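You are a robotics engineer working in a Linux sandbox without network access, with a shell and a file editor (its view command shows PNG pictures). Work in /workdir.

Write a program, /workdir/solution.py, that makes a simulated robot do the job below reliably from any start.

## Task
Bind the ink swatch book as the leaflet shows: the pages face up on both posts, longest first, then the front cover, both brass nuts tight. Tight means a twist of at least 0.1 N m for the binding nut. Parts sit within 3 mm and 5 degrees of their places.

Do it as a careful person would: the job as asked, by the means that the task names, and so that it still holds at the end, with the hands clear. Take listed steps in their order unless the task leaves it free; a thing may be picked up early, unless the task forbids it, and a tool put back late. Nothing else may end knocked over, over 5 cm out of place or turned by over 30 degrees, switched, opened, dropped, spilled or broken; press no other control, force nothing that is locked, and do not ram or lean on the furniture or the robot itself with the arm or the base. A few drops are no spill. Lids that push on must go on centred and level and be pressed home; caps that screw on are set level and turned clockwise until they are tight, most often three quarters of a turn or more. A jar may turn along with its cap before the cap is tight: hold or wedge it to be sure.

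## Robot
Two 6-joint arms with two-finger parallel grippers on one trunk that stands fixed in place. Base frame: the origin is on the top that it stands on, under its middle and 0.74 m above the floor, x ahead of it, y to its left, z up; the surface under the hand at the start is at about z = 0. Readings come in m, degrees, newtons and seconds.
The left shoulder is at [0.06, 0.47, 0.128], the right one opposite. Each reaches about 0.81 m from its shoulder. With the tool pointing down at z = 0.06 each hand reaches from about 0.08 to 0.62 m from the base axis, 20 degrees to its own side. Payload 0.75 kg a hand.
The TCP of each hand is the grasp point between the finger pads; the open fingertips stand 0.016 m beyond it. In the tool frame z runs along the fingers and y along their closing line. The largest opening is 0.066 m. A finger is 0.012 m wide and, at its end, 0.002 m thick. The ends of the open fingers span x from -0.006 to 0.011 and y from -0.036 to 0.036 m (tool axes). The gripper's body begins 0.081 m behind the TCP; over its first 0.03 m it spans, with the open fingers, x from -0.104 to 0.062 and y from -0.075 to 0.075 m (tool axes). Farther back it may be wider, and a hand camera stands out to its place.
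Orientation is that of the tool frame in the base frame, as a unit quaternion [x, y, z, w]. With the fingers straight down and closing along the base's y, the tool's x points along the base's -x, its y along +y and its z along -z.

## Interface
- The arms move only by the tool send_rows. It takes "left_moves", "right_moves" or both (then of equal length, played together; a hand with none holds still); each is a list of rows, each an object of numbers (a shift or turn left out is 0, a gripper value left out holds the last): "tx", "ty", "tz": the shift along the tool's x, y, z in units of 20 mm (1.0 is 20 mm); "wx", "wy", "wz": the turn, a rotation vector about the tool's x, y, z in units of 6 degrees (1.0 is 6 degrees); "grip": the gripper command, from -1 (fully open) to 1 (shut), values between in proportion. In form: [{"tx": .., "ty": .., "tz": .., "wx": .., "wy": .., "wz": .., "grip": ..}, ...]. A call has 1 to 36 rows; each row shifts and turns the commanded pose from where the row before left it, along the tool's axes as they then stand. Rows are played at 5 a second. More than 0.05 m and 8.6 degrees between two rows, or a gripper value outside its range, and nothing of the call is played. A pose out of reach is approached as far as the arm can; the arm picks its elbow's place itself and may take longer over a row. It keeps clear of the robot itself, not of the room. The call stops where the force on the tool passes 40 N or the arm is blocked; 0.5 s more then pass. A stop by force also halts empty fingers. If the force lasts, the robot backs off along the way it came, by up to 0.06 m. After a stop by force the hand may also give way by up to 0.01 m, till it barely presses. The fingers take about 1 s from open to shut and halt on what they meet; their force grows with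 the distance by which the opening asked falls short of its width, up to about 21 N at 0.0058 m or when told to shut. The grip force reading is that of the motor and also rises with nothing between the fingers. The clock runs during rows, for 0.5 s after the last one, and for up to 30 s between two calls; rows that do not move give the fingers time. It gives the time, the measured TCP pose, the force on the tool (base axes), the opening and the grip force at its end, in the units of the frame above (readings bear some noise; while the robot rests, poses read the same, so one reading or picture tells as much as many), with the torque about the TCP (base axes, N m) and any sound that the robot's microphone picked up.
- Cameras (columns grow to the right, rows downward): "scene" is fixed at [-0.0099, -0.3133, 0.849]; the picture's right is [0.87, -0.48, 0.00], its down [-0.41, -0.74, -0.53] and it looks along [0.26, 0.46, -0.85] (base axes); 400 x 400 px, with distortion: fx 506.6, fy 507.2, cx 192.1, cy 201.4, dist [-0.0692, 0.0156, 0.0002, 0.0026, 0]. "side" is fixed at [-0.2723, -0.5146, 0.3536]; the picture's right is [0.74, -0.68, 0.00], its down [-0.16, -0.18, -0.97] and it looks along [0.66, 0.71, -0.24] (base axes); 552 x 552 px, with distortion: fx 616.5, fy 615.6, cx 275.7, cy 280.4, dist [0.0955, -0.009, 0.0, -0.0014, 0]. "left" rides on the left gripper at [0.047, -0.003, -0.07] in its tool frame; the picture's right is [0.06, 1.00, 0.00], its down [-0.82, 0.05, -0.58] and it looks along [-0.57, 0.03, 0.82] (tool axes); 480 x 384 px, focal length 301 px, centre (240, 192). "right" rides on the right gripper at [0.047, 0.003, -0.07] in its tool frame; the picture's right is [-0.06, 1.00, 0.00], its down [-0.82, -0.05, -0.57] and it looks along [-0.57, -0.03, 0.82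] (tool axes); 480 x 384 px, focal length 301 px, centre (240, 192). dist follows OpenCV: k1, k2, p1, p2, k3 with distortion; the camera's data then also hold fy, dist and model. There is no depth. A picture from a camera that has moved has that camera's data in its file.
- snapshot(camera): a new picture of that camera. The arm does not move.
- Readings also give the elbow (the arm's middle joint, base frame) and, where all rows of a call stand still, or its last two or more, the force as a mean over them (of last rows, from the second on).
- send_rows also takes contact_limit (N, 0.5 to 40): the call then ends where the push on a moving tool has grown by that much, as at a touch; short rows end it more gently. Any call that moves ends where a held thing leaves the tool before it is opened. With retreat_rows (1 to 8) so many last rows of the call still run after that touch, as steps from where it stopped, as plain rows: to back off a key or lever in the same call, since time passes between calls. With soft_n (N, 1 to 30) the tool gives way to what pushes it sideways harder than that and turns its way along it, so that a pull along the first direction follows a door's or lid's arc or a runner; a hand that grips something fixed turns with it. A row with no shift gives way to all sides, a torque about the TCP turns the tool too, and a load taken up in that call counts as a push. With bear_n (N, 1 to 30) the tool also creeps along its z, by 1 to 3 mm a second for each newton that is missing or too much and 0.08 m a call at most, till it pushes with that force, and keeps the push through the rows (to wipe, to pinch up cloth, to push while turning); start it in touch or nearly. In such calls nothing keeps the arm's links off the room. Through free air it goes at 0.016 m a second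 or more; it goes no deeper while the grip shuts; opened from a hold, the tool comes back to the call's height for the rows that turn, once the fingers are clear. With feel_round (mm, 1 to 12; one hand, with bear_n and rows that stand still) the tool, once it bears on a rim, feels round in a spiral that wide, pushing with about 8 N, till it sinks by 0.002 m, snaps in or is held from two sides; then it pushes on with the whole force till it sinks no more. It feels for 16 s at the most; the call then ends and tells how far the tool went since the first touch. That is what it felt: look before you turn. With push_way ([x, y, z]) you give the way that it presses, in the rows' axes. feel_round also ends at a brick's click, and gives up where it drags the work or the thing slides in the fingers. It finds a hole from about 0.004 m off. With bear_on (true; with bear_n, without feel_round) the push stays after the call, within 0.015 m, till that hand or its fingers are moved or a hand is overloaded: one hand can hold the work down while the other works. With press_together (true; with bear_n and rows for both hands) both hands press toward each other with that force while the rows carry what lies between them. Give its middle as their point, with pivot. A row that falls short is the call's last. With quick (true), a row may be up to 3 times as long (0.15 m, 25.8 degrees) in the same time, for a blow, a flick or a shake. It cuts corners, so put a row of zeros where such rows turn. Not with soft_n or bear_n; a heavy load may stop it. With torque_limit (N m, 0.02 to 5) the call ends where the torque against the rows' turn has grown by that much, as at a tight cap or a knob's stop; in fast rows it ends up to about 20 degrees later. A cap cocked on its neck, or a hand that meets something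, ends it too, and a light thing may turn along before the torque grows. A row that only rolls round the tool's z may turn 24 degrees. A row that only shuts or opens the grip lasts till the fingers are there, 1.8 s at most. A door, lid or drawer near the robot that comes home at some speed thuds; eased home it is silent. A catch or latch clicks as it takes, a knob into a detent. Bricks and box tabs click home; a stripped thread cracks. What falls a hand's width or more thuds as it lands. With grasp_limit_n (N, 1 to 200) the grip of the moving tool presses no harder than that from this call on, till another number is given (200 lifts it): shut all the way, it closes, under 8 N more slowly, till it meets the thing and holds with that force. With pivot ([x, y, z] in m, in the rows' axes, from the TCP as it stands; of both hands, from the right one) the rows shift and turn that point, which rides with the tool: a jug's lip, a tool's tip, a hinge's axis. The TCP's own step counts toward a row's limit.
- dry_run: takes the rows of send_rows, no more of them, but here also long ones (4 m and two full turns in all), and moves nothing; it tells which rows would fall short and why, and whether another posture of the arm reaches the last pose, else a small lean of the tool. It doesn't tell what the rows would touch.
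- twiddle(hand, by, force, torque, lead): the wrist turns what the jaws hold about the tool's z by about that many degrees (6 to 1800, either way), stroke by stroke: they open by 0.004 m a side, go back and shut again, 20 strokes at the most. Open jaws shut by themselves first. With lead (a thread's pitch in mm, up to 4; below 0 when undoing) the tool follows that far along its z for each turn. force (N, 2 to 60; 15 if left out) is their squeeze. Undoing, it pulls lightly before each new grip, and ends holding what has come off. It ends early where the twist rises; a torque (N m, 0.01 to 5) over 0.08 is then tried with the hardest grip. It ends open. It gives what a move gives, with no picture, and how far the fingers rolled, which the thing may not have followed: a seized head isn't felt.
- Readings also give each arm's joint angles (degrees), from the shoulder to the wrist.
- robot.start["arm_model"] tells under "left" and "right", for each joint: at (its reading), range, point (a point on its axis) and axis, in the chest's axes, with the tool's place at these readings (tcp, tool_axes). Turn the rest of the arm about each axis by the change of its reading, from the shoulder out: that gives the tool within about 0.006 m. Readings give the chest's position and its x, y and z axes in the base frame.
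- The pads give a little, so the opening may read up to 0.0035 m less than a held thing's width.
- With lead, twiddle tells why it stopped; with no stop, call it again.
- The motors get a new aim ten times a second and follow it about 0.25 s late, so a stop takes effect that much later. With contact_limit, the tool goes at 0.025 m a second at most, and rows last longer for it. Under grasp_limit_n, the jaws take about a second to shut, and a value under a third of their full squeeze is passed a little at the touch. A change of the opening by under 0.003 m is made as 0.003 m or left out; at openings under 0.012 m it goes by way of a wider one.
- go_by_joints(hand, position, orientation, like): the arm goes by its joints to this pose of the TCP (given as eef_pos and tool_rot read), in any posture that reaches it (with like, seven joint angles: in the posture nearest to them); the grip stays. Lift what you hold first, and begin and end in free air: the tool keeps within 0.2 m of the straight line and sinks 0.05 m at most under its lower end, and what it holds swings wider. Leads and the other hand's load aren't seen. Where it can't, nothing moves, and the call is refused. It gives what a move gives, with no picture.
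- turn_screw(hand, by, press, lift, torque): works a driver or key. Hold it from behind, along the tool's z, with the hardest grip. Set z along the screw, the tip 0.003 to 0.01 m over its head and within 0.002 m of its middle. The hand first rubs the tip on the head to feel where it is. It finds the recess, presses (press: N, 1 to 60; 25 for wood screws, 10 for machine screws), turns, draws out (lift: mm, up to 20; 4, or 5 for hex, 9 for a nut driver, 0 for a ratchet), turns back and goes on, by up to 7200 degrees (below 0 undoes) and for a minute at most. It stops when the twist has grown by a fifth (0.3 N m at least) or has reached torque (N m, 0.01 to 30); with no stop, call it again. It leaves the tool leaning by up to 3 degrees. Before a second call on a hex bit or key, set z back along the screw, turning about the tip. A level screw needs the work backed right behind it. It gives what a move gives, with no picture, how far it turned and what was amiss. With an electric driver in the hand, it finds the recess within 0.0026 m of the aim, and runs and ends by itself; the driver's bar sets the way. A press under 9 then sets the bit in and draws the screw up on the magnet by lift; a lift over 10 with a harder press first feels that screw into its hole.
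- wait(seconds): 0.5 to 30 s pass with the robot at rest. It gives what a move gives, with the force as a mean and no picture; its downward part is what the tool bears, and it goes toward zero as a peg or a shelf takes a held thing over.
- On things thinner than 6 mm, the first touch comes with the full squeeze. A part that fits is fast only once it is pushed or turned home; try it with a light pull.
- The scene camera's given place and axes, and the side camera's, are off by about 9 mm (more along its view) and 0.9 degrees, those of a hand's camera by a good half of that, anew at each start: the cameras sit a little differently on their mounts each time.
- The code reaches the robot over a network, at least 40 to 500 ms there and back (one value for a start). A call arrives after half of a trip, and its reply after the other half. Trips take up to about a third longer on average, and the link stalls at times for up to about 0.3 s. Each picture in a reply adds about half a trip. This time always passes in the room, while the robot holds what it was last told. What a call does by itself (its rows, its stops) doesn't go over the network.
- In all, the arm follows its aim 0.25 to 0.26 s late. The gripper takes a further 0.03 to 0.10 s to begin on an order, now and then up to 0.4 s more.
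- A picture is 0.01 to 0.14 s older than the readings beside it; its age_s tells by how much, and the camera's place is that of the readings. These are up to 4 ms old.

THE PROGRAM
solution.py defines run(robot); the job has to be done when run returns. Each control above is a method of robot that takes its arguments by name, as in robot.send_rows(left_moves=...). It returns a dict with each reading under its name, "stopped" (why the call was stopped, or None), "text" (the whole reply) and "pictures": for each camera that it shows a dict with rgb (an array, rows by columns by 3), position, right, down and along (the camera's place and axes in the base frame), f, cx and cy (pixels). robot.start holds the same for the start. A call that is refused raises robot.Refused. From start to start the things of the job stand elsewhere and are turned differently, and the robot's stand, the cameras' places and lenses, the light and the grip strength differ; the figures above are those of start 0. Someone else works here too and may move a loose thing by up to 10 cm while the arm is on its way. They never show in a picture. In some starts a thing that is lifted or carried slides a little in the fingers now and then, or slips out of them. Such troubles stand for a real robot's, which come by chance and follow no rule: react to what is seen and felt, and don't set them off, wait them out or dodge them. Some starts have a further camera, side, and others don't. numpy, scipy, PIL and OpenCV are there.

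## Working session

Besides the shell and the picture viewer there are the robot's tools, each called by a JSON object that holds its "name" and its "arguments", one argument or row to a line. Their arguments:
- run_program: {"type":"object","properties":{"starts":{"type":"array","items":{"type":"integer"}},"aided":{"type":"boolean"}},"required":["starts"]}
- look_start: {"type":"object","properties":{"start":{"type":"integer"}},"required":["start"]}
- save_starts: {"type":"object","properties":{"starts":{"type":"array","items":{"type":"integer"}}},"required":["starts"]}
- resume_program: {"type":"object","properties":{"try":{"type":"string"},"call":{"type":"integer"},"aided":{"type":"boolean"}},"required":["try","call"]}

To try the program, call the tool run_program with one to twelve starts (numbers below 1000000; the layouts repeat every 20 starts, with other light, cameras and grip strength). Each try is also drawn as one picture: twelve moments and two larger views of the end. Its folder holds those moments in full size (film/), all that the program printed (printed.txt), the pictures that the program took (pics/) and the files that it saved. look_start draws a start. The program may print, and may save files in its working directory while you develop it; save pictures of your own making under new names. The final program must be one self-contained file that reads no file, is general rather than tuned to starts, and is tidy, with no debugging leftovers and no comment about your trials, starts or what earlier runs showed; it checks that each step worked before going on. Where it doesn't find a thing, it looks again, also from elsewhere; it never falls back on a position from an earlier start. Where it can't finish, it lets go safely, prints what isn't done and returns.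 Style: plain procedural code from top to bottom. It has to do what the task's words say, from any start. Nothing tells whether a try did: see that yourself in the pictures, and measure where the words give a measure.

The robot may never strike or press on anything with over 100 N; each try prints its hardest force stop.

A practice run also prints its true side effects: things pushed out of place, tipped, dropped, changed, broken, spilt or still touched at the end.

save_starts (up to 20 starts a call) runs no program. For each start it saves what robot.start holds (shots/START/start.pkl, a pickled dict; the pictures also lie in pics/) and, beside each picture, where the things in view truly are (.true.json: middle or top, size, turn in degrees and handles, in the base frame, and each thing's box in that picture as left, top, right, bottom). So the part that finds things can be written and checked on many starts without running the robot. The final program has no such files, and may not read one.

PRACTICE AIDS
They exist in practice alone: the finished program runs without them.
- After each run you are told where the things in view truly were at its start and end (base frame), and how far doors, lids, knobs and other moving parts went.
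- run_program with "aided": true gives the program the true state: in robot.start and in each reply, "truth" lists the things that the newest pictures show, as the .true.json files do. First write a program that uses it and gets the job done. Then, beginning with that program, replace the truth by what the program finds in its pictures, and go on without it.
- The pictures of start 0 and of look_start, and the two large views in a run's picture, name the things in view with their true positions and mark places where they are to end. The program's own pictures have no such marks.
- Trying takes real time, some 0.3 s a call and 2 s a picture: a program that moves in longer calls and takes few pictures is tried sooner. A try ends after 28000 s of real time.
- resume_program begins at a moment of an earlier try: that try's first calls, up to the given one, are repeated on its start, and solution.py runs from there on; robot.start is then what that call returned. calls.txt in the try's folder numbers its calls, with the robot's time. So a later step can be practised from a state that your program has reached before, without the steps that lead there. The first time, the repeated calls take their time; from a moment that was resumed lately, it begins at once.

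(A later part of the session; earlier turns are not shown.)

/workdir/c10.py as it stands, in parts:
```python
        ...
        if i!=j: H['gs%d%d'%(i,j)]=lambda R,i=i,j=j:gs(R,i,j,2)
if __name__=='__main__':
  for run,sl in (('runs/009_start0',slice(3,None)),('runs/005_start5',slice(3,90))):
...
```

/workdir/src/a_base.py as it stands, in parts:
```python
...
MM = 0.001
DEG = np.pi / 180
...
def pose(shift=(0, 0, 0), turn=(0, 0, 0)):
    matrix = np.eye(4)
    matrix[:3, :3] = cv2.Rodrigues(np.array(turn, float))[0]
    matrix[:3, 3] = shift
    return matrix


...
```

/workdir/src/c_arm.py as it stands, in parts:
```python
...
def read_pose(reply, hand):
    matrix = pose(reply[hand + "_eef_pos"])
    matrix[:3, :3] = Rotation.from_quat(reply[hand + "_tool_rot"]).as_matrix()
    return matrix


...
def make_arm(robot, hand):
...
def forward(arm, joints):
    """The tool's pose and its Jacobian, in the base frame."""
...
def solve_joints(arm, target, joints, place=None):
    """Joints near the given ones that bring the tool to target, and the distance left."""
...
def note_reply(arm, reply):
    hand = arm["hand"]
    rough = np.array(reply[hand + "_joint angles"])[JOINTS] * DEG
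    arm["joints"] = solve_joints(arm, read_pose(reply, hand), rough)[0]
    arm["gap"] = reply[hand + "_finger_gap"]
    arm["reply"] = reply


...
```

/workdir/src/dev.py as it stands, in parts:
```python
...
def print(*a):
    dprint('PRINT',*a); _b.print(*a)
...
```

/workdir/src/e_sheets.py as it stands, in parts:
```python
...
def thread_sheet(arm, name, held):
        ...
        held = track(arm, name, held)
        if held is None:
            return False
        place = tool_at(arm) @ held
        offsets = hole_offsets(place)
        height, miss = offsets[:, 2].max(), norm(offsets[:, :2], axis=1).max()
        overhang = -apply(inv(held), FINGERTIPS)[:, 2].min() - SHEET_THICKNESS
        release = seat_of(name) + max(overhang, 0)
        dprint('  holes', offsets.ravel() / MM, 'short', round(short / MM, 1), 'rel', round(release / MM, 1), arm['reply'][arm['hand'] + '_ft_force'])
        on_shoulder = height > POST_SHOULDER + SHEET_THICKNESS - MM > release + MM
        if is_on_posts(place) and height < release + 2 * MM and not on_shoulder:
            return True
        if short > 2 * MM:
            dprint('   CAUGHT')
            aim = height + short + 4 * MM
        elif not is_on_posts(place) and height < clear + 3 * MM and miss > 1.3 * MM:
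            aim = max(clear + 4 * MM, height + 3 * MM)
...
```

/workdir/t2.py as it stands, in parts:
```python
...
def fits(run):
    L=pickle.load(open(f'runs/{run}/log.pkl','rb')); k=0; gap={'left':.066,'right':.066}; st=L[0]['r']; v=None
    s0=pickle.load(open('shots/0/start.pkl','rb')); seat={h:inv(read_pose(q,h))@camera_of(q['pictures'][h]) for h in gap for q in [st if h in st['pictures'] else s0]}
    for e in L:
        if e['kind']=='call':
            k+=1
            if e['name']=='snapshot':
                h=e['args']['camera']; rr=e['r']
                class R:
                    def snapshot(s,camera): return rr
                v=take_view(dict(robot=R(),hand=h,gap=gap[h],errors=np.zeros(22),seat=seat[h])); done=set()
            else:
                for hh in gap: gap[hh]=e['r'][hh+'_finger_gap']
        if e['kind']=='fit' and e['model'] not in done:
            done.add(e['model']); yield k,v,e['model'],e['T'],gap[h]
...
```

{"name": "run_program", "arguments": {
  "starts": [1,3,4,5,6,7,8,9,10,11]
}}

```text
start 1: the program ran to its end; ended at 114 s after 79 calls; force stops 0; side effects: none; picture: runs/023_start1/film.png
truly, at the start (base frame, m): purple swatch page middle [0.318, -0.085, 0.017], turned -88.0 degrees; blue swatch page middle [0.22, 0.345, 0.017], turned -93.0 degrees; green swatch page middle [0.416, -0.085, 0.017], turned -89.0 degrees; yellow swatch page middle [0.416, 0.345, 0.017], turned -87.0 degrees; pink swatch page middle [0.22, -0.085, 0.017], turned -92.0 degrees; red swatch page middle [0.318, 0.345, 0.017], turned -91.0 degrees; front cover middle [0.418, 0.13, 0.017], turned -90.0 degrees; binding nut middle [0.343, 0.175, 0.012], turned 90.0 degrees; binding nut middle [0.342, 0.077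, 0.012], turned -166.0 degrees; grey project board middle [0.318, 0.13, 0.008], turned -90.0 degrees; swatch book leaflet middle [0.582, 0.151, 0.133], turned -90.0 degrees; back cover middle [0.258, 0.13, 0.023], turned -90.0 degrees
truly, at the end (base frame, m): purple swatch page middle [0.258, 0.133, 0.012], turned -90.0 degrees; blue swatch page middle [0.22, 0.345, 0.017], turned -93.0 degrees; green swatch page middle [0.416, -0.085, 0.017], turned -89.0 degrees; yellow swatch page middle [0.416, 0.345, 0.017], turned -87.0 degrees; pink swatch page middle [0.22, -0.085, 0.017], turned -92.0 degrees; red swatch page middle [0.318, 0.345, 0.017], turned -91.0 degrees; front cover middle [0.418, 0.13, 0.017], turned -90.0 degrees; binding nut middle [0.343, 0.175, 0.012], turned 90.0 degrees; binding nut middle [0.342, 0.077, 0.012], turned -166.0 degrees; back cover middle [0.258, 0.13, 0.023], turned -90.0 degrees; grey project board middle [0.318, 0.13, 0.008], turned -90.0 degrees; swatch book leaflet middle [0.582, 0.151, 0.133], turned -90.0 degrees
Traceback (most recent call last):
  File "solution.py", line 1201, in run
    try: _run(_Proxy(robot))
         ~~~~^^^^^^^^^^^^^^^
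  File "solution.py", line 1178, in run
    bind_sheet(arms, name, seen)
    ~~~~~~~~~~^^^^^^^^^^^^^^^^^^
  File "solution.py", line 985, in bind_sheet
    look_around(arms, name, seen, [name])
    ~~~~~~~~~~~^^^^^^^^^^^^^^^^^^^^^^^^^^
  File "solution.py", line 784, in look_around
    arm, view = look_from_above(arms, spot)
                ~~~~~~~~~~~~~~~^^^^^^^^^^^^
  File "solution.py", line 772, in look_from_above
    travel(arm, target)
    ~~~~~~^^^^^^^^^^^^^
  File "solution.py", line 602, in travel
    if move(arm, stop):
       ~~~~^^^^^^^^^^^
  File "solution.py", line 540, in move
    return play(arm, commands + commands[-1:], **options)
  File "solution.py", line 506, in play
    reply = arm["robot"].send_rows(**{arm["hand"] + "_moves": rows}, **options)
  File "solution.py", line 1192, in g
    r=f(**k); LOG.append(dict(kind='call',name=n,args=k,r=r)); return r
Refused: row 7 steps farther than a row can; nothing moved

start 3: the program ran to its end; ended at 779 s after 514 calls; force stops 0; side effects: none; picture: runs/023_start3/film.png
truly, at the start (base frame, m): purple swatch page middle [0.368, -0.035, 0.017], turned -88.0 degrees; blue swatch page middle [0.27, 0.395, 0.017], turned -93.0 degrees; green swatch page middle [0.466, -0.035, 0.017], turned -89.0 degrees; yellow swatch page middle [0.466, 0.395, 0.017], turned -87.0 degrees; pink swatch page middle [0.27, -0.035, 0.017], turned -92.0 degrees; red swatch page middle [0.368, 0.395, 0.017], turned -91.0 degrees; front cover middle [0.468, 0.18, 0.017], turned -90.0 degrees; binding nut middle [0.393, 0.225, 0.012], turned 90.0 degrees; binding nut middle [0.392, 0.145, 0.012], turned 75.0 degrees; back cover middle [0.308, 0.18, 0.023], turned -90.0 degrees; grey project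 board middle [0.368, 0.18, 0.008], turned -90.0 degrees; swatch book leaflet middle [0.636, 0.18, 0.133], turned -90.0 degrees
truly, at the end (base frame, m): purple swatch page middle [0.309, 0.183, 0.011], turned -90.0 degrees; blue swatch page middle [0.309, 0.187, 0.014], turned -90.0 degrees; green swatch page middle [0.309, 0.191, 0.017], turned -90.0 degrees; yellow swatch page middle [0.308, 0.195, 0.02], turned -89.0 degrees; pink swatch page middle [0.309, 0.199, 0.023], turned -90.0 degrees; red swatch page middle [0.308, 0.204, 0.026], turned -90.0 degrees; front cover middle [0.309, 0.208, 0.029], turned -89.0 degrees; binding nut middle [0.324, 0.169, 0.037], turned 75.0 degrees; binding nut middle [0.323, 0.249, 0.037], turned 67.0 degrees; back cover middle [0.309, 0.18, 0.023], turned -90.0 degrees; grey project board middle [0.369, 0.179, 0.008], turned -90.0 degrees

start 4: the program ran to its end; ended at 1147 s after 1174 calls; force stops 0; side effects: none; picture: runs/023_start4/film.png
truly, at the start (base frame, m): purple swatch page middle [0.368, -0.135, 0.017], turned -88.0 degrees; blue swatch page middle [0.27, 0.295, 0.017], turned -93.0 degrees; green swatch page middle [0.466, -0.135, 0.017], turned -89.0 degrees; yellow swatch page middle [0.466, 0.295, 0.017], turned -87.0 degrees; pink swatch page middle [0.27, -0.135, 0.017], turned -92.0 degrees; red swatch page middle [0.368, 0.295, 0.017], turned -91.0 degrees; front cover middle [0.468, 0.08, 0.017], turned -90.0 degrees; binding nut middle [0.38, 0.131, 0.012], turned 63.0 degrees; binding nut middle [0.393, 0.035, 0.012], turned 90.0 degrees; back cover middle [0.308, 0.08, 0.023], turned -90.0 degrees; grey project board middle [0.368, 0.08, 0.008], turned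 -90.0 degrees; swatch book leaflet middle [0.633, 0.079, 0.133], turned -90.0 degrees
truly, at the end (base frame, m): purple swatch page middle [0.307, 0.084, 0.011], turned -90.0 degrees; blue swatch page middle [0.308, 0.088, 0.014], turned -90.0 degrees; green swatch page middle [0.308, 0.093, 0.017], turned -89.0 degrees; yellow swatch page middle [0.307, 0.097, 0.02], turned -89.0 degrees; pink swatch page middle [0.308, 0.101, 0.023], turned -90.0 degrees; red swatch page middle [0.308, 0.104, 0.026], turned -90.0 degrees; front cover middle [0.308, 0.109, 0.029], turned -90.0 degrees; binding nut middle [0.323, 0.069, 0.037], turned 46.0 degrees; binding nut middle [0.322, 0.149, 0.037], turned 77.0 degrees; back cover middle [0.307, 0.08, 0.023], turned -90.0 degrees; grey project board middle [0.367, 0.08, 0.008], turned -90.0 degrees

start 5: the program ran to its end; ended at 1510 s after 1649 calls; force stops 1, the hardest at 45 N; side effects: none; picture: runs/023_start5/film.png
truly, at the start (base frame, m): purple swatch page middle [0.318, -0.185, 0.017], turned -88.0 degrees; blue swatch page middle [0.22, 0.245, 0.017], turned -93.0 degrees; green swatch page middle [0.416, -0.185, 0.017], turned -89.0 degrees; yellow swatch page middle [0.416, 0.245, 0.017], turned -87.0 degrees; pink swatch page middle [0.22, -0.185, 0.017], turned -92.0 degrees; red swatch page middle [0.318, 0.245, 0.017], turned -91.0 degrees; front cover middle [0.418, 0.03, 0.017], turned -90.0 degrees; binding nut middle [0.343, 0.075, 0.012], turned 90.0 degrees; binding nut middle [0.356, 0.01, 0.012], turned 154.0 degrees; grey project board middle [0.318, 0.03, 0.008], turned -90.0 degrees; back cover middle [0.258, 0.03, 0.023], turned -90.0 degrees; swatch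 book leaflet middle [0.586, 0.03, 0.133], turned -90.0 degrees
truly, at the end (base frame, m): purple swatch page middle [0.255, 0.031, 0.012], turned -90.0 degrees; blue swatch page middle [0.255, 0.035, 0.015], turned -90.0 degrees; green swatch page middle [0.256, 0.04, 0.018], turned -90.0 degrees; yellow swatch page middle [0.256, 0.043, 0.021], turned -90.0 degrees; pink swatch page middle [0.227, -0.19, 0.017], turned -93.0 degrees; red swatch page middle [0.317, 0.243, 0.017], turned -91.0 degrees; front cover middle [0.416, 0.027, 0.017], turned -90.0 degrees; binding nut middle [0.341, 0.073, 0.012], turned 90.0 degrees; binding nut middle [0.354, 0.008, 0.012], turned 153.0 degrees; grey project board middle [0.316, 0.028, 0.008], turned -90.0 degrees; back cover middle [0.255, 0.028, 0.023], turned -90.0 degrees; swatch book leaflet middle [0.586, 0.03, 0.133], turned -90.0 degrees
Traceback (most recent call last):
  File "solution.py", line 1201, in run
    try: _run(_Proxy(robot))
         ~~~~^^^^^^^^^^^^^^^
  File "solution.py", line 1178, in run
    bind_sheet(arms, name, seen)
    ~~~~~~~~~~^^^^^^^^^^^^^^^^^^
  File "solution.py", line 991, in bind_sheet
    raise Unfinished(f"the {name} sheet could not be put on the posts")
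<run_path>.Unfinished: the pink sheet could not be put on the posts

start 6: the program ran to its end; ended at 104 s after 75 calls; force stops 0; side effects: none; picture: runs/023_start6/film.png
truly, at the start (base frame, m): purple swatch page middle [0.318, -0.085, 0.017], turned -88.0 degrees; blue swatch page middle [0.22, 0.345, 0.017], turned -93.0 degrees; green swatch page middle [0.416, -0.085, 0.017], turned -89.0 degrees; yellow swatch page middle [0.416, 0.345, 0.017], turned -87.0 degrees; pink swatch page middle [0.22, -0.085, 0.017], turned -92.0 degrees; red swatch page middle [0.318, 0.345, 0.017], turned -91.0 degrees; front cover middle [0.418, 0.13, 0.017], turned -90.0 degrees; binding nut middle [0.343, 0.175, 0.012], turned 90.0 degrees; binding nut middle [0.363, 0.088, 0.012], turned -50.0 degrees; grey project board middle [0.318, 0.13, 0.008], turned -90.0 degrees; back cover middle [0.258, 0.13, 0.023], turned -90.0 degrees; swatch book leaflet middle [0.586, 0.13, 0.133], turned -90.0 degrees
truly, at the end (base frame, m): purple swatch page middle [0.258, 0.133, 0.012], turned -90.0 degrees; blue swatch page middle [0.22, 0.345, 0.017], turned -93.0 degrees; green swatch page middle [0.416, -0.085, 0.017], turned -89.0 degrees; yellow swatch page middle [0.416, 0.345, 0.017], turned -87.0 degrees; pink swatch page middle [0.22, -0.085, 0.017], turned -92.0 degrees; red swatch page middle [0.318, 0.345, 0.017], turned -91.0 degrees; front cover middle [0.418, 0.13, 0.017], turned -90.0 degrees; binding nut middle [0.343, 0.175, 0.012], turned 90.0 degrees; binding nut middle [0.363, 0.088, 0.012], turned -50.0 degrees; back cover middle [0.258, 0.13, 0.023], turned -90.0 degrees; grey project board middle [0.318, 0.13, 0.008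], turned -90.0 degrees; swatch book leaflet middle [0.586, 0.13, 0.133], turned -90.0 degrees
Traceback (most recent call last):
  File "solution.py", line 1201, in run
    try: _run(_Proxy(robot))
         ~~~~^^^^^^^^^^^^^^^
  File "solution.py", line 1178, in run
    bind_sheet(arms, name, seen)
    ~~~~~~~~~~^^^^^^^^^^^^^^^^^^
  File "solution.py", line 985, in bind_sheet
    look_around(arms, name, seen, [name])
    ~~~~~~~~~~~^^^^^^^^^^^^^^^^^^^^^^^^^^
  File "solution.py", line 784, in look_around
    arm, view = look_from_above(arms, spot)
                ~~~~~~~~~~~~~~~^^^^^^^^^^^^
  File "solution.py", line 772, in look_from_above
    travel(arm, target)
    ~~~~~~^^^^^^^^^^^^^
  File "solution.py", line 602, in travel
    if move(arm, stop):
       ~~~~^^^^^^^^^^^
  File "solution.py", line 540, in move
    return play(arm, commands + commands[-1:], **options)
  File "solution.py", line 506, in play
    reply = arm["robot"].send_rows(**{arm["hand"] + "_moves": rows}, **options)
  File "solution.py", line 1192, in g
    r=f(**k); LOG.append(dict(kind='call',name=n,args=k,r=r)); return r
Refused: row 6 steps farther than a row can; nothing moved

start 7: the program ran to its end; ended at 459 s after 454 calls; force stops 0; side effects: none; picture: runs/023_start7/film.png
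truly, at the start (base frame, m): purple swatch page middle [0.368, -0.135, 0.017], turned -88.0 degrees; blue swatch page middle [0.27, 0.295, 0.017], turned -93.0 degrees; green swatch page middle [0.466, -0.135, 0.017], turned -89.0 degrees; yellow swatch page middle [0.466, 0.295, 0.017], turned -87.0 degrees; pink swatch page middle [0.27, -0.135, 0.017], turned -92.0 degrees; red swatch page middle [0.368, 0.295, 0.017], turned -91.0 degrees; front cover middle [0.468, 0.08, 0.017], turned -90.0 degrees; binding nut middle [0.393, 0.125, 0.012], turned 90.0 degrees; binding nut middle [0.385, 0.057, 0.012], turned -142.0 degrees; back cover middle [0.308, 0.08, 0.023], turned -90.0 degrees; grey project board middle [0.368, 0.08, 0.008], turned -90.0 degrees; swatch book leaflet middle [0.636, 0.08, 0.133], turned -90.0 degrees
truly, at the end (base frame, m): purple swatch page middle [0.374, -0.131, 0.017], turned -88.0 degrees; blue swatch page middle [0.27, 0.295, 0.017], turned -93.0 degrees; green swatch page middle [0.466, -0.135, 0.017], turned -89.0 degrees; yellow swatch page middle [0.466, 0.295, 0.017], turned -87.0 degrees; pink swatch page middle [0.27, -0.135, 0.017], turned -92.0 degrees; red swatch page middle [0.368, 0.295, 0.017], turned -91.0 degrees; front cover middle [0.468, 0.08, 0.017], turned -90.0 degrees; binding nut middle [0.393, 0.125, 0.012], turned 90.0 degrees; binding nut middle [0.385, 0.057, 0.012], turned -142.0 degrees; grey project board middle [0.368, 0.08, 0.008], turned -90.0 degrees; back cover middle [0.308, 0.08, 0.023], turned -90.0 degrees; swatch book leaflet middle [0.636, 0.08, 0.133], turned -90.0 degrees
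Traceback (most recent call last):
  File "solution.py", line 1201, in run
    try: _run(_Proxy(robot))
         ~~~~^^^^^^^^^^^^^^^
  File "solution.py", line 1178, in run
    bind_sheet(arms, name, seen)
    ~~~~~~~~~~^^^^^^^^^^^^^^^^^^
  File "solution.py", line 977, in bind_sheet
    travel(arm, raised(taken_at, 4 * MM))
    ~~~~~~^^^^^^^^^^^^^^^^^^^^^^^^^^^^^^^
  File "solution.py", line 603, in travel
    raise Unfinished(f"the {arm['hand']} arm was stopped on its way")
<run_path>.Unfinished: the right arm was stopped on its way

start 8: the program ran to its end; ended at 1290 s after 1184 calls; force stops 0; side effects: none; picture: runs/023_start8/film.png
truly, at the start (base frame, m): purple swatch page middle [0.318, -0.085, 0.017], turned -88.0 degrees; blue swatch page middle [0.22, 0.345, 0.017], turned -93.0 degrees; green swatch page middle [0.416, -0.085, 0.017], turned -89.0 degrees; yellow swatch page middle [0.416, 0.345, 0.017], turned -87.0 degrees; pink swatch page middle [0.22, -0.085, 0.017], turned -92.0 degrees; red swatch page middle [0.318, 0.345, 0.017], turned -91.0 degrees; front cover middle [0.418, 0.13, 0.017], turned -90.0 degrees; binding nut middle [0.343, 0.175, 0.012], turned 90.0 degrees; binding nut middle [0.355, 0.11, 0.012], turned 29.0 degrees; grey project board middle [0.318, 0.13, 0.008], turned -90.0 degrees; back cover middle [0.258, 0.13, 0.023], turned -90.0 degrees; swatch book leaflet middle [0.586, 0.13, 0.133], turned -90.0 degrees
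truly, at the end (base frame, m): purple swatch page middle [0.258, 0.132, 0.011], turned -90.0 degrees; blue swatch page middle [0.259, 0.136, 0.014], turned -90.0 degrees; green swatch page middle [0.258, 0.14, 0.017], turned -90.0 degrees; yellow swatch page middle [0.259, 0.144, 0.02], turned -90.0 degrees; pink swatch page middle [0.258, 0.148, 0.023], turned -90.0 degrees; red swatch page middle [0.259, 0.153, 0.026], turned -90.0 degrees; front cover middle [0.259, 0.157, 0.029], turned -90.0 degrees; binding nut middle [0.274, 0.117, 0.037], turned 66.0 degrees; binding nut middle [0.273, 0.197, 0.037], turned 7.0 degrees; back cover middle [0.259, 0.128, 0.023], turned -90.0 degrees; grey project board middle [0.319, 0.129, 0.008], turned -90.0 degrees; swatch book leaflet middle [0.586, 0.13, 0.133], turned -90.0 degrees

start 9: the program ran to its end; ended at 110 s after 83 calls; force stops 0; side effects: none; picture: runs/023_start9/film.png
truly, at the start (base frame, m): purple swatch page middle [0.318, -0.085, 0.017], turned -88.0 degrees; blue swatch page middle [0.22, 0.345, 0.017], turned -93.0 degrees; green swatch page middle [0.416, -0.085, 0.017], turned -89.0 degrees; yellow swatch page middle [0.416, 0.345, 0.017], turned -87.0 degrees; pink swatch page middle [0.22, -0.085, 0.017], turned -92.0 degrees; red swatch page middle [0.318, 0.345, 0.017], turned -91.0 degrees; front cover middle [0.418, 0.13, 0.017], turned -90.0 degrees; binding nut middle [0.343, 0.175, 0.012], turned 90.0 degrees; binding nut middle [0.354, 0.073, 0.012], turned -103.0 degrees; grey project board middle [0.318, 0.13, 0.008], turned -90.0 degrees; back cover middle [0.258, 0.13, 0.023], turned -90.0 degrees; swatch book leaflet middle [0.584, 0.121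, 0.133], turned -90.0 degrees
truly, at the end (base frame, m): purple swatch page middle [0.258, 0.133, 0.012], turned -90.0 degrees; blue swatch page middle [0.22, 0.345, 0.017], turned -93.0 degrees; green swatch page middle [0.416, -0.085, 0.017], turned -89.0 degrees; yellow swatch page middle [0.416, 0.345, 0.017], turned -87.0 degrees; pink swatch page middle [0.22, -0.085, 0.017], turned -92.0 degrees; red swatch page middle [0.318, 0.345, 0.017], turned -91.0 degrees; front cover middle [0.418, 0.13, 0.017], turned -90.0 degrees; binding nut middle [0.343, 0.175, 0.012], turned 90.0 degrees; binding nut middle [0.354, 0.073, 0.012], turned -103.0 degrees; back cover middle [0.258, 0.13, 0.023], turned -90.0 degrees; grey project board middle [0.318, 0.13, 0.008], turned -90.0 degrees; swatch book leaflet middle [0.584, 0.121, 0.133], turned -90.0 degrees
Traceback (most recent call last):
  File "solution.py", line 1201, in run
    try: _run(_Proxy(robot))
         ~~~~^^^^^^^^^^^^^^^
  File "solution.py", line 1178, in run
    bind_sheet(arms, name, seen)
    ~~~~~~~~~~^^^^^^^^^^^^^^^^^^
  File "solution.py", line 985, in bind_sheet
    look_around(arms, name, seen, [name])
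    ~~~~~~~~~~~^^^^^^^^^^^^^^^^^^^^^^^^^^
  File "solution.py", line 784, in look_around
    arm, view = look_from_above(arms, spot)
                ~~~~~~~~~~~~~~~^^^^^^^^^^^^
  File "solution.py", line 772, in look_from_above
    travel(arm, target)
    ~~~~~~^^^^^^^^^^^^^
  File "solution.py", line 602, in travel
    if move(arm, stop):
       ~~~~^^^^^^^^^^^
  File "solution.py", line 540, in move
    return play(arm, commands + commands[-1:], **options)
  File "solution.py", line 506, in play
    reply = arm["robot"].send_rows(**{arm["hand"] + "_moves": rows}, **options)
  File "solution.py", line 1192, in g
    r=f(**k); LOG.append(dict(kind='call',name=n,args=k,r=r)); return r
Refused: row 5 steps farther than a row can; nothing moved

start 10: the program ran to its end; ended at 760 s after 522 calls; force stops 0; side effects: none; picture: runs/023_start10/film.png
truly, at the start (base frame, m): purple swatch page middle [0.368, -0.035, 0.017], turned -88.0 degrees; blue swatch page middle [0.27, 0.395, 0.017], turned -93.0 degrees; green swatch page middle [0.466, -0.035, 0.017], turned -89.0 degrees; yellow swatch page middle [0.466, 0.395, 0.017], turned -87.0 degrees; pink swatch page middle [0.27, -0.035, 0.017], turned -92.0 degrees; red swatch page middle [0.368, 0.395, 0.017], turned -91.0 degrees; front cover middle [0.468, 0.18, 0.017], turned -90.0 degrees; binding nut middle [0.393, 0.225, 0.012], turned 90.0 degrees; binding nut middle [0.393, 0.135, 0.012], turned 90.0 degrees; back cover middle [0.308, 0.18, 0.023], turned -90.0 degrees; grey project board middle [0.368, 0.18, 0.008], turned -90.0 degrees; swatch book leaflet middle [0.636, 0.18, 0.133], turned -90.0 degrees
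truly, at the end (base frame, m): purple swatch page middle [0.307, 0.184, 0.011], turned -90.0 degrees; blue swatch page middle [0.307, 0.188, 0.014], turned -90.0 degrees; green swatch page middle [0.308, 0.192, 0.017], turned -90.0 degrees; yellow swatch page middle [0.308, 0.196, 0.02], turned -90.0 degrees; pink swatch page middle [0.308, 0.2, 0.023], turned -90.0 degrees; red swatch page middle [0.307, 0.205, 0.026], turned -90.0 degrees; front cover middle [0.307, 0.21, 0.029], turned -90.0 degrees; binding nut middle [0.322, 0.17, 0.037], turned 74.0 degrees; binding nut middle [0.322, 0.25, 0.037], turned 74.0 degrees; back cover middle [0.307, 0.181, 0.023], turned -90.0 degrees; grey project board middle [0.368, 0.18, 0.008], turned -90.0 degrees; swatch book leaflet middle [0.636, 0.18, 0.133], turned -90.0 degrees

start 11: the program ran to its end; ended at 102 s after 72 calls; force stops 0; side effects: none; picture: runs/023_start11/film.png
truly, at the start (base frame, m): purple swatch page middle [0.318, -0.085, 0.017], turned -88.0 degrees; blue swatch page middle [0.22, 0.345, 0.017], turned -93.0 degrees; green swatch page middle [0.416, -0.085, 0.017], turned -89.0 degrees; yellow swatch page middle [0.416, 0.345, 0.017], turned -87.0 degrees; pink swatch page middle [0.22, -0.085, 0.017], turned -92.0 degrees; red swatch page middle [0.318, 0.345, 0.017], turned -91.0 degrees; front cover middle [0.418, 0.13, 0.017], turned -90.0 degrees; binding nut middle [0.362, 0.191, 0.012], turned -107.0 degrees; binding nut middle [0.343, 0.085, 0.012], turned 90.0 degrees; grey project board middle [0.318, 0.13, 0.008], turned -90.0 degrees; back cover middle [0.258, 0.13, 0.023], turned -90.0 degrees; swatch book leaflet middle [0.586, 0.13, 0.133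], turned -90.0 degrees
truly, at the end (base frame, m): purple swatch page middle [0.258, 0.134, 0.012], turned -90.0 degrees; blue swatch page middle [0.22, 0.345, 0.017], turned -93.0 degrees; green swatch page middle [0.416, -0.085, 0.017], turned -89.0 degrees; yellow swatch page middle [0.416, 0.345, 0.017], turned -87.0 degrees; pink swatch page middle [0.22, -0.085, 0.017], turned -92.0 degrees; red swatch page middle [0.318, 0.345, 0.017], turned -91.0 degrees; front cover middle [0.418, 0.13, 0.017], turned -90.0 degrees; binding nut middle [0.362, 0.191, 0.012], turned -107.0 degrees; binding nut middle [0.343, 0.085, 0.012], turned 90.0 degrees; back cover middle [0.257, 0.13, 0.023], turned -90.0 degrees; grey project board middle [0.318, 0.13, 0.008], turned -90.0 degrees; swatch book leaflet middle [0.586, 0.13, 0.133], turned -90.0 degrees
Traceback (most recent call last):
  File "solution.py", line 1201, in run
    try: _run(_Proxy(robot))
         ~~~~^^^^^^^^^^^^^^^
  File "solution.py", line 1178, in run
    bind_sheet(arms, name, seen)
    ~~~~~~~~~~^^^^^^^^^^^^^^^^^^
  File "solution.py", line 985, in bind_sheet
    look_around(arms, name, seen, [name])
    ~~~~~~~~~~~^^^^^^^^^^^^^^^^^^^^^^^^^^
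  File "solution.py", line 784, in look_around
    arm, view = look_from_above(arms, spot)
                ~~~~~~~~~~~~~~~^^^^^^^^^^^^
  File "solution.py", line 772, in look_from_above
    travel(arm, target)
    ~~~~~~^^^^^^^^^^^^^
  File "solution.py", line 602, in travel
    if move(arm, stop):
       ~~~~^^^^^^^^^^^
  File "solution.py", line 540, in move
    return play(arm, commands + commands[-1:], **options)
  File "solution.py", line 506, in play
    reply = arm["robot"].send_rows(**{arm["hand"] + "_moves": rows}, **options)
  File "solution.py", line 1192, in g
    r=f(**k); LOG.append(dict(kind='call',name=n,args=k,r=r)); return r
Refused: row 5 steps farther than a row can; nothing moved
```

```bash
cd /workdir; for s in 1 11; do echo "## $s"; grep -A14 "===== blue" runs/023_start$s/dev.txt | cut -c1-150 | head -12; done; for s in 3 4 5 7 8 10; do echo "## $s"; grep "=====\|PUT\|seated\|blocked\|resting" runs/023_start$s/dev.txt | cut -c1-100 | awk '{printf "%s | ", $0} END {print ""}' | sed 's/=====//g; s/  */ /g' | cut -c1-1500; echo caught $(grep -c CAUGHT runs/023_start$s/dev.txt); done
```

```text
## 1
[70] ===== blue left 0 10
[74]    score 0.28
[74]     see blue 27 0.87 4 7 [ 2.6  -1.02 -0.66  1.55  0.95 -0.13]
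[74]     see blue 25 0.83 4 7 [-1.78 -0.75  2.93 13.75  2.87 -0.38]
[74]     see blue 26 0.87 5 8 [ -3.84   0.04  10.66 -17.64   1.94   0.26]
[76]    score 0.28
[76]     see blue 38 0.37 5 30 [-4.98 -0.9   3.11 -1.57  3.02  0.09]
[76]     see blue 46 0.45 11 30 [17.88 -3.94  3.91  7.75  6.38  1.6 ]
[76]     see blue 44 0.43 9 30 [ -2.12  -1.03   2.55 -12.86  -0.12   0.06]
[76]    score 0.28
[76]     see blue 26 0.84 4 7 [-1.09 -3.17  2.38  2.88  1.1   1.34]
[76]     see blue 25 0.83 4 7 [-5.48 -3.02  6.02 13.65  2.97  1.1 ]
## 11
[63] ===== blue left 0 10
[67]    score 0.3
[67]     see blue 29 0.88 4 6 [ 5.36  3.25 -0.73 -2.5   1.11 -2.73]
[67]     see blue 27 0.79 3 6 [ 0.82  3.56 -2.37 14.19  0.55 -2.87]
[67]     see blue 25 0.86 3 6 [ -2.7    4.61   8.13 -17.77   1.29  -2.59]
[67]    score 0.27
[67]     see blue 25 0.74 0 6 [ 0.08 -1.2  -1.55 -2.2   0.53  0.24]
[67]     see blue 25 0.58 2 10 [ 5.55 -1.04 -3.12 14.37  0.48  0.13]
[67]     see blue 22 0.61 0 9 [  0.09  -0.25   7.24 -17.38   0.65   0.31]
[69]    score 0.3
[69]     see blue 29 0.88 4 6 [ 0.04 -2.61  3.1  -2.51  1.02  1.17]
[69]     see blue 26 0.74 3 6 [-18.61  -1.83   6.89  28.57   0.99   0.9 ]
## 3
[19] purple left 0 25 | [58] seated True [0.46 0.34 6.37 0.46 0.48 6.9 ] 0.006 0.979681930634715 | [64] blue left 0 25 | [114] seated True [ 0.47 -0.36 9.61 0.46 0.05 10.41] 0.009000000000000001 0.9382633845266358 | [114] green left 0 25 | [154] seated True [ 0.51 0.35 11.89 0.5 0.67 12.91] 0.012 1.1716349098752619 | [154] yellow left 0 25 | [191] seated True [ 0.15 0.04 15.74 0.14 0.34 16.57] 0.015 0.8538941465605249 | [191] pink left 0 25 | [220] seated True [ 0.41 -0.02 18.37 0.4 0.2 19.12] 0.018000000000000002 0.5398761557746989 | [220] red left 0 25 | [249] seated True [-0.85 -0.26 21.07 -0.85 -0.57 21.23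] 0.021 0.585995465896824 | [249] cover left 0 25 | [281] seated True [-0.32 -0.27 23.15 -0.33 -0.32 24.22] 0.024 2.9070292371540036 | [283] nut left | [291] nut left | [299] nut left | [307] nut left | [315] nut left | [397] nut left | [487] recheck | [500] recheck | 
caught 1
## 4
[19] purple right 0 25 | [71] seated True [-0.63 0.35 7.22 -0.63 0.08 6.98] 0.006 0.19146904152932848 | [79] blue left 0 25 | [213] PUT BACK | [219] blue left 0 25 | [254] seated True [ 0.27 0.36 9.63 0.26 0.47 10.29] 0.009000000000000001 0.9082375292486465 | [254] green right 0 25 | [291] seated True [-1.13 0.79 12.64 -1.13 0.03 12.5 ] 0.012 0.2123638166725767 | [291] yellow left 0 25 | [377] seated True [ 0.07 1.15 15.73 0.07 1.17 16.13] 0.015 0.689325722599638 | [377] pink right 0 25 | [511] PUT BACK | [517] pink right 0 25 | [651] PUT BACK | [657] pink right 0 25 | [791] PUT BACK | [797] pink right -20 25 | [895] seated True [-0.02 -0.66 18.9 -0.02 -0.28 18.47] 0.018000000000000002 0.4278340767707193 | [895] red left 0 25 | [926] seated True [ 0.32 -0.34 21.2 0.31 -0.14 21.99] 0.021 0.7309730158502524 | [926] cover left 0 25 | [981] seated True [-0.16 0.89 23.64 -0.17 1.33 25. ] 0.024 1.7593404888139552 | [983] nut left | [1069] nut left | [1146] recheck | [1160] recheck | 
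caught 111
## 5
[19] purple right 0 25 | [72] seated True [-0.59 -0.58 6.77 -0.59 -0.18 6.44] 0.006 0.4591706099646665 | [78] blue left 0 25 | [216] PUT BACK | [222] blue left 0 25 | [355] PUT BACK | [361] blue left 0 25 | [400] seated True [-0.06 0.13 9.79 -0.06 0.23 10.34] 0.009000000000000001 0.6149964461334103 | [400] green right 0 25 | [535] PUT BACK | [541] green right 0 25 | [571] PUT BACK | [578] green right 0 25 | [614] seated True [-0.03 -0.01 12.82 -0.03 -0.21 12.64] 0.012 0.44738761909591895 | [614] yellow left 0 25 | [649] seated True [-0.16 0.71 15.71 -0.16 0.64 16.28] 0.015 0.43308543692280477 | [649] pink right 0 25 | [784] PUT BACK | [790] pink right 0 25 | [924] PUT BACK | [930] pink right 0 25 | [1064] PUT BACK | [1070] pink right -20 25 | [1204] PUT BACK | [1210] pink right 20 25 | [1347] PUT BACK | [1353] pink right 0 25 | [1487] PUT BACK | [1493] pink right -30 25 | [1627] PUT BACK | [1633] pink right 30 25 | [1643] resting 4.137063137633425 | 
caught 251
## 7
[19] purple right 0 25 | [170] PUT BACK | [176] purple right 0 25 | [310] PUT BACK | [317] purple right 0 25 | [451] PUT BACK | 
caught 62
## 8
[19] purple left 0 25 | [143] seated True [ 0.04 -0.08 6.77 0.03 -0.55 7.2 ] 0.006 0.3160869530296117 | [149] blue left 0 10 | [256] seated True [-0.44 -0.05 10.39 -0.44 -0.14 10. ] 0.009000000000000001 0.3069113165644425 | [256] green right 0 25 | [406] PUT BACK | [413] green right 0 25 | [543] seated True [-0.25 -0.15 13.52 -0.25 -0.35 12.97] 0.012 0.5583233343744045 | [543] yellow left 0 25 | [678] PUT BACK | [685] yellow left 0 25 | [719] seated True [ 0.25 -0.02 15.99 0.25 0.07 16.66] 0.015 0.5998490067806949 | [719] pink left 0 25 | [856] PUT BACK | [864] pink left 0 25 | [897] seated True [-0.17 -0.77 18.16 -0.17 -0.67 18.76] 0.018000000000000002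 0.4736650581960936 | [897] red left 0 25 | [929] seated True [-0.47 -0.59 21.39 -0.47 -0.2 21.11] 0.021 0.4137803518925244 | [929] cover left 0 25 | [961] seated False [ 1.54 -0.55 29.04 1.53 -0.35 27.9 ] 0.024 6.558638310634297 | [961] cover left 0 25 | [995] seated True [ 0.53 0.56 24.18 0.52 0.2 23.28] 0.024 0.8987443158062207 | [997] nut left | [1079] nut left | [1157] recheck | [1170] recheck | 
caught 80
## 10
[19] purple left 0 25 | [57] seated True [ 0.8 0.29 7.1 0.79 -0.17 7.14] 0.006 0.11489772834060909 | [63] blue left 0 25 | [100] seated True [ 0.3 -0.48 9.76 0.29 -0.03 9.89] 0.009000000000000001 0.23601686623807652 | [100] green left 0 25 | [153] seated True [-0.39 -0.77 12.63 -0.39 -0.13 12.97] 0.012 0.31262105931893475 | [153] yellow left 0 25 | [193] seated True [-0.11 -0.46 15.91 -0.12 -0.85 16.48] 0.015 0.42188979250074093 | [193] pink left 0 25 | [225] seated True [ 0.63 0.76 19.1 0.63 0.88 19.01] 0.018000000000000002 0.5299189545730139 | [225] red left 0 25 | [281] seated True [ 0.15 0.65 21.05 0.15 0.75 21.55] 0.021 0.7915344968692639 | [281] cover left 0 25 | [330] seated True [-0.08 0.06 23.4 -0.08 -0.3 23.7 ] 0.024 0.5295956509312838 | [332] nut left | [411] nut left | [495] recheck | [508] recheck | 
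caught 3
```

```bash
cd /workdir && grep "holes\|CAUGHT\|=====\|ERR\|fingers" runs/023_start7/dev.txt | cut -c1-130 | head -50
```

```text
[17] fingers 1.0 [ 0.26 -0.54  1.13] [-0.09 -0.14 -0.23]
[17] ERR off [-0.   -0.08 -0.35  4.17  1.69  0.35] seat [0.01 0.03 0.03] [ 0.2  -0.09 -0.  ] sag [ 0.26  0.1  -0.36 -0.17]
[19] ===== purple right 0 25
[34] fingers 1.0 [-0.34 -0.66  0.75] [-0.09  0.23 -0.02]
[34] ERR off [ 0.   -0.34 -0.12  1.75 -0.4  -2.67] seat [ 0.03 -0.01  0.02] [-0.15 -0.11 -0.01] sag [-0.08 -0.18 -0.28  0.08]
[51]   holes [-0.38  1.48 54.16 -0.38  0.97 54.59] short 0.0 rel 11.2 [0.5, -0.3, 2.3]
[53]   holes [-1.2  -2.42 49.97 -1.2  -2.14 50.06] short 0.2 rel 11.2 [0.5, 0.5, 2.1]
[55]   holes [ 0.1   0.39 45.5   0.1   0.18 45.05] short -0.6 rel 11.1 [0.6, 0.3, 1.8]
[57]   holes [ 1.86 -0.49 38.41  1.86 -0.7  38.79] short -2.2 rel 11.1 [-2.6, -4.0, -0.2]
[59]   holes [ 0.34  0.44 41.62  0.34  0.62 42.28] short -0.0 rel 11.2 [-0.3, -1.9, -3.5]
[61]   holes [-0.22 -0.5  39.42 -0.22 -0.29 38.6 ] short 1.1 rel 11.0 [2.0, 3.5, 0.9]
[63]   holes [-0.95 -0.4  37.5  -0.95 -0.23 37.13] short 2.2 rel 11.0 [-3.8, -6.9, -0.4]
[63]    CAUGHT
[65]   holes [ 0.64 -0.17 36.4   0.64 -0.33 37.03] short -0.0 rel 11.2 [-0.1, 0.5, -2.8]
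[67]   holes [ 0.32  1.42 35.93  0.32  1.37 35.82] short 3.3 rel 11.1 [2.6, 3.3, 0.2]
[67]    CAUGHT
[69]   holes [ 0.48 -0.35 39.51  0.47 -0.08 40.11] short -0.0 rel 11.2 [0.2, -0.1, -2.6]
[71]   holes [-0.64  0.74 39.   -0.65  0.3  38.02] short 2.7 rel 11.0 [1.5, 3.9, 0.8]
[71]    CAUGHT
[73]   holes [ 0.23  0.   42.01  0.23  0.11 42.31] short -0.0 rel 11.1 [0.7, -0.6, -2.8]
[75]   holes [ 0.06  1.05 40.82  0.06  0.75 40.97] short 3.1 rel 11.2 [1.9, 4.2, -0.6]
[75]    CAUGHT
[77]   holes [ 0.48 -0.12 44.73  0.47  0.36 45.03] short -0.0 rel 11.1 [0.2, 0.0, -3.6]
[79]   holes [-0.17 -0.14 43.17 -0.17 -0.14 42.91] short 2.4 rel 11.1 [0.7, 1.1, -0.1]
[79]    CAUGHT
[81]   holes [ 0.74 -0.92 46.25  0.74 -0.86 46.63] short -0.0 rel 11.2 [1.3, 1.7, -2.6]
[83]   holes [ 0.02  0.49 46.65  0.02  0.14 46.21] short 4.8 rel 11.1 [2.0, 3.7, 1.2]
[83]    CAUGHT
[85]   holes [ 0.03  0.24 51.25  0.03  0.04 51.76] short -0.0 rel 11.1 [1.1, -0.1, -2.3]
[87]   holes [-1.21 -0.67 50.64 -1.22 -0.75 50.2 ] short 3.1 rel 11.1 [0.8, 3.1, 1.3]
[87]    CAUGHT
[89]   holes [ 0.45 -0.1  53.87  0.44  0.23 54.21] short -0.0 rel 11.1 [1.0, 0.3, -2.1]
[91]   holes [ 1.22  0.89 49.65  1.22  0.8  49.88] short 0.7 rel 11.1 [2.3, 3.2, -0.9]
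[93]   holes [-1.24  1.37 51.37 -1.24  1.13 50.72] short 4.8 rel 11.1 [1.5, 1.2, 1.6]
[93]    CAUGHT
[95]   holes [-0.16 -0.74 56.04 -0.17 -0.26 56.45] short -0.0 rel 11.1 [0.6, 3.7, -2.3]
[97]   holes [ 0.41  0.21 52.72  0.41 -0.03 52.88] short 1.3 rel 11.1 [3.2, 5.4, 0.1]
[99]   holes [-1.05 -0.64 51.85 -1.05 -0.97 51.35] short 2.8 rel 11.1 [1.1, 3.0, 2.2]
[99]    CAUGHT
[101]   holes [ 0.3  -1.62 53.11  0.3  -1.44 53.46] short -0.0 rel 11.1 [0.2, -0.1, -3.5]
[103]   holes [-0.76  1.51 54.5  -0.76  1.2  53.89] short 5.1 rel 11.1 [1.4, 3.4, 1.5]
[103]    CAUGHT
[105]   holes [ 0.99 -0.21 57.79  0.99  0.12 58.54] short -0.0 rel 11.1 [-1.0, -0.4, -2.9]
[107]   holes [ 0.47  1.75 54.68  0.47  1.43 54.64] short 0.7 rel 11.2 [4.1, 7.2, -0.2]
[109]   holes [-0.72  0.59 55.35 -0.72  0.48 54.83] short 4.6 rel 11.2 [1.5, 2.2, 0.3]
[109]    CAUGHT
[111]   holes [ 0.39 -0.87 59.75  0.39 -0.33 60.02] short -0.0 rel 11.1 [0.0, -0.4, -3.2]
[113]   holes [-0.67 -0.98 59.95 -0.68 -0.61 59.69] short 4.3 rel 11.1 [2.3, 1.9, 1.1]
[113]    CAUGHT
[115]   holes [ 0.01 -1.41 63.66  0.01 -1.31 63.63] short -0.0 rel 11.1 [0.8, -0.2, -2.8]
```

```bash
cd /workdir && cat > c37.py <<'E'
exec(open('t2.py').read())
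def joint_log(run,hand):
    L=pickle.load(open(f'runs/{run}/log.pkl','rb'))
    class R: start=L[0]['r']
    arm=make_arm(R,hand); out=[]; k=0; q0=arm['joints']; 
    for e in L:
        if e['kind']!='call': continue
        k+=1
        if e['name']!='send_rows': continue
        rows=e['args'].get(hand+'_moves')
        note_reply(arm,e['r'])
        if rows is None: q0=arm['joints']; continue
        for r in rows:
            s=np.array([r[c] for c in ("tx","ty","tz","wx","wy","wz")])*np.repeat([20*MM,6*DEG],3)
            arm['command']=arm['command']@pose(s[:3],s[3:])
        if e['r']['stopped']: arm['command']=read_pose(e['r'],hand)
        qc=solve_joints(arm,arm['command'],arm['joints'])[0]
        T,J=forward(arm,arm['joints'])
        out.append(dict(k=k,q=arm['joints']/DEG,qc=qc/DEG,dq=(arm['joints']-q0)/DEG,lev=J[2],p=T[:3,3],f=np.array(e['r'][hand+'_ft_force']),n=len(rows),J=J,gap=arm['gap'],stop=e['r']['stopped'])); q0=arm['joints']
    return out
if __name__=='__main__':
  for s in (3,4,5,7,8,10):
    for hand in ('left','right'):
        D=joint_log(f'023_start{s}',hand)
        if len(D)<25: continue
        D=[d for d in D if d['p'][2]>.052][:120]
        lag=np.array([d['qc']-d['q'] for d in D]); dq=np.array([d['dq'] for d in D]); lev=np.array([d['lev'] for d in D])
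        F=[];S=[];G=[]
        for j in range(6):
            m=abs(dq[:,j])>.25
            A=np.c_[np.sign(dq[m,j]),np.ones(m.sum()),lev[m,j]]; x=np.linalg.lstsq(A,lag[m,j],rcond=None)[0]
            F.append(x[0]); S.append(np.std(A@x-lag[m,j])); G.append(x[2])
        print(s,hand,len(D),'F',np.array(F),'res',np.array(S),'grav',np.array(G))
E
python3 c37.py
```

```text
3 left 120 F [ 0.22  0.57  0.28  0.13 -0.05  0.26] res [0.19 0.34 0.42 0.37 0.29 0.37] grav [    0.       3.19    -2.21    -4.11     0.12 -2588.72]
4 left 120 F [0.15 0.53 0.33 0.02 0.06 0.13] res [0.35 0.32 0.33 0.4  0.21 0.47] grav [    0.       2.32    -4.     -13.23    -1.51 12368.57]
4 right 120 F [0.14 0.58 0.37 0.06 0.09 0.27] res [0.25 0.42 0.43 0.37 0.29 0.33] grav [    0.       3.38    -1.64   -14.48    -0.49 62194.28]
5 left 120 F [ 0.14  0.5   0.35 -0.01  0.01  0.07] res [0.29 0.26 0.38 0.33 0.26 0.44] grav [    0.       3.34    -5.1    -14.34     4.   14053.56]
5 right 120 F [0.29 0.62 0.35 0.06 0.09 0.11] res [0.18 0.33 0.35 0.35 0.28 0.29] grav [     0.        5.08     -4.06    -14.09      3.42 -12338.84]
7 right 120 F [0.2  0.62 0.33 0.02 0.02 0.15] res [0.19 0.5  0.31 0.27 0.23 0.3 ] grav [    0.       2.72     1.21    -8.28    -0.63 11123.91]
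8 left 120 F [0.17 0.45 0.39 0.03 0.07 0.19] res [0.27 0.33 0.33 0.35 0.27 0.42] grav [    0.       2.18     0.2     -5.16    -0.5  -7923.28]
8 right 120 F [0.2  0.64 0.2  0.04 0.   0.15] res [0.25 0.51 0.47 0.3  0.28 0.33] grav [     0.        2.31      2.36    -12.06      0.35 -37837.16]
10 left 120 F [0.19 0.54 0.43 0.08 0.05 0.23] res [0.13 0.29 0.49 0.29 0.26 0.35] grav [    0.       3.58    -6.3     -5.4      3.42 -9575.23]
```

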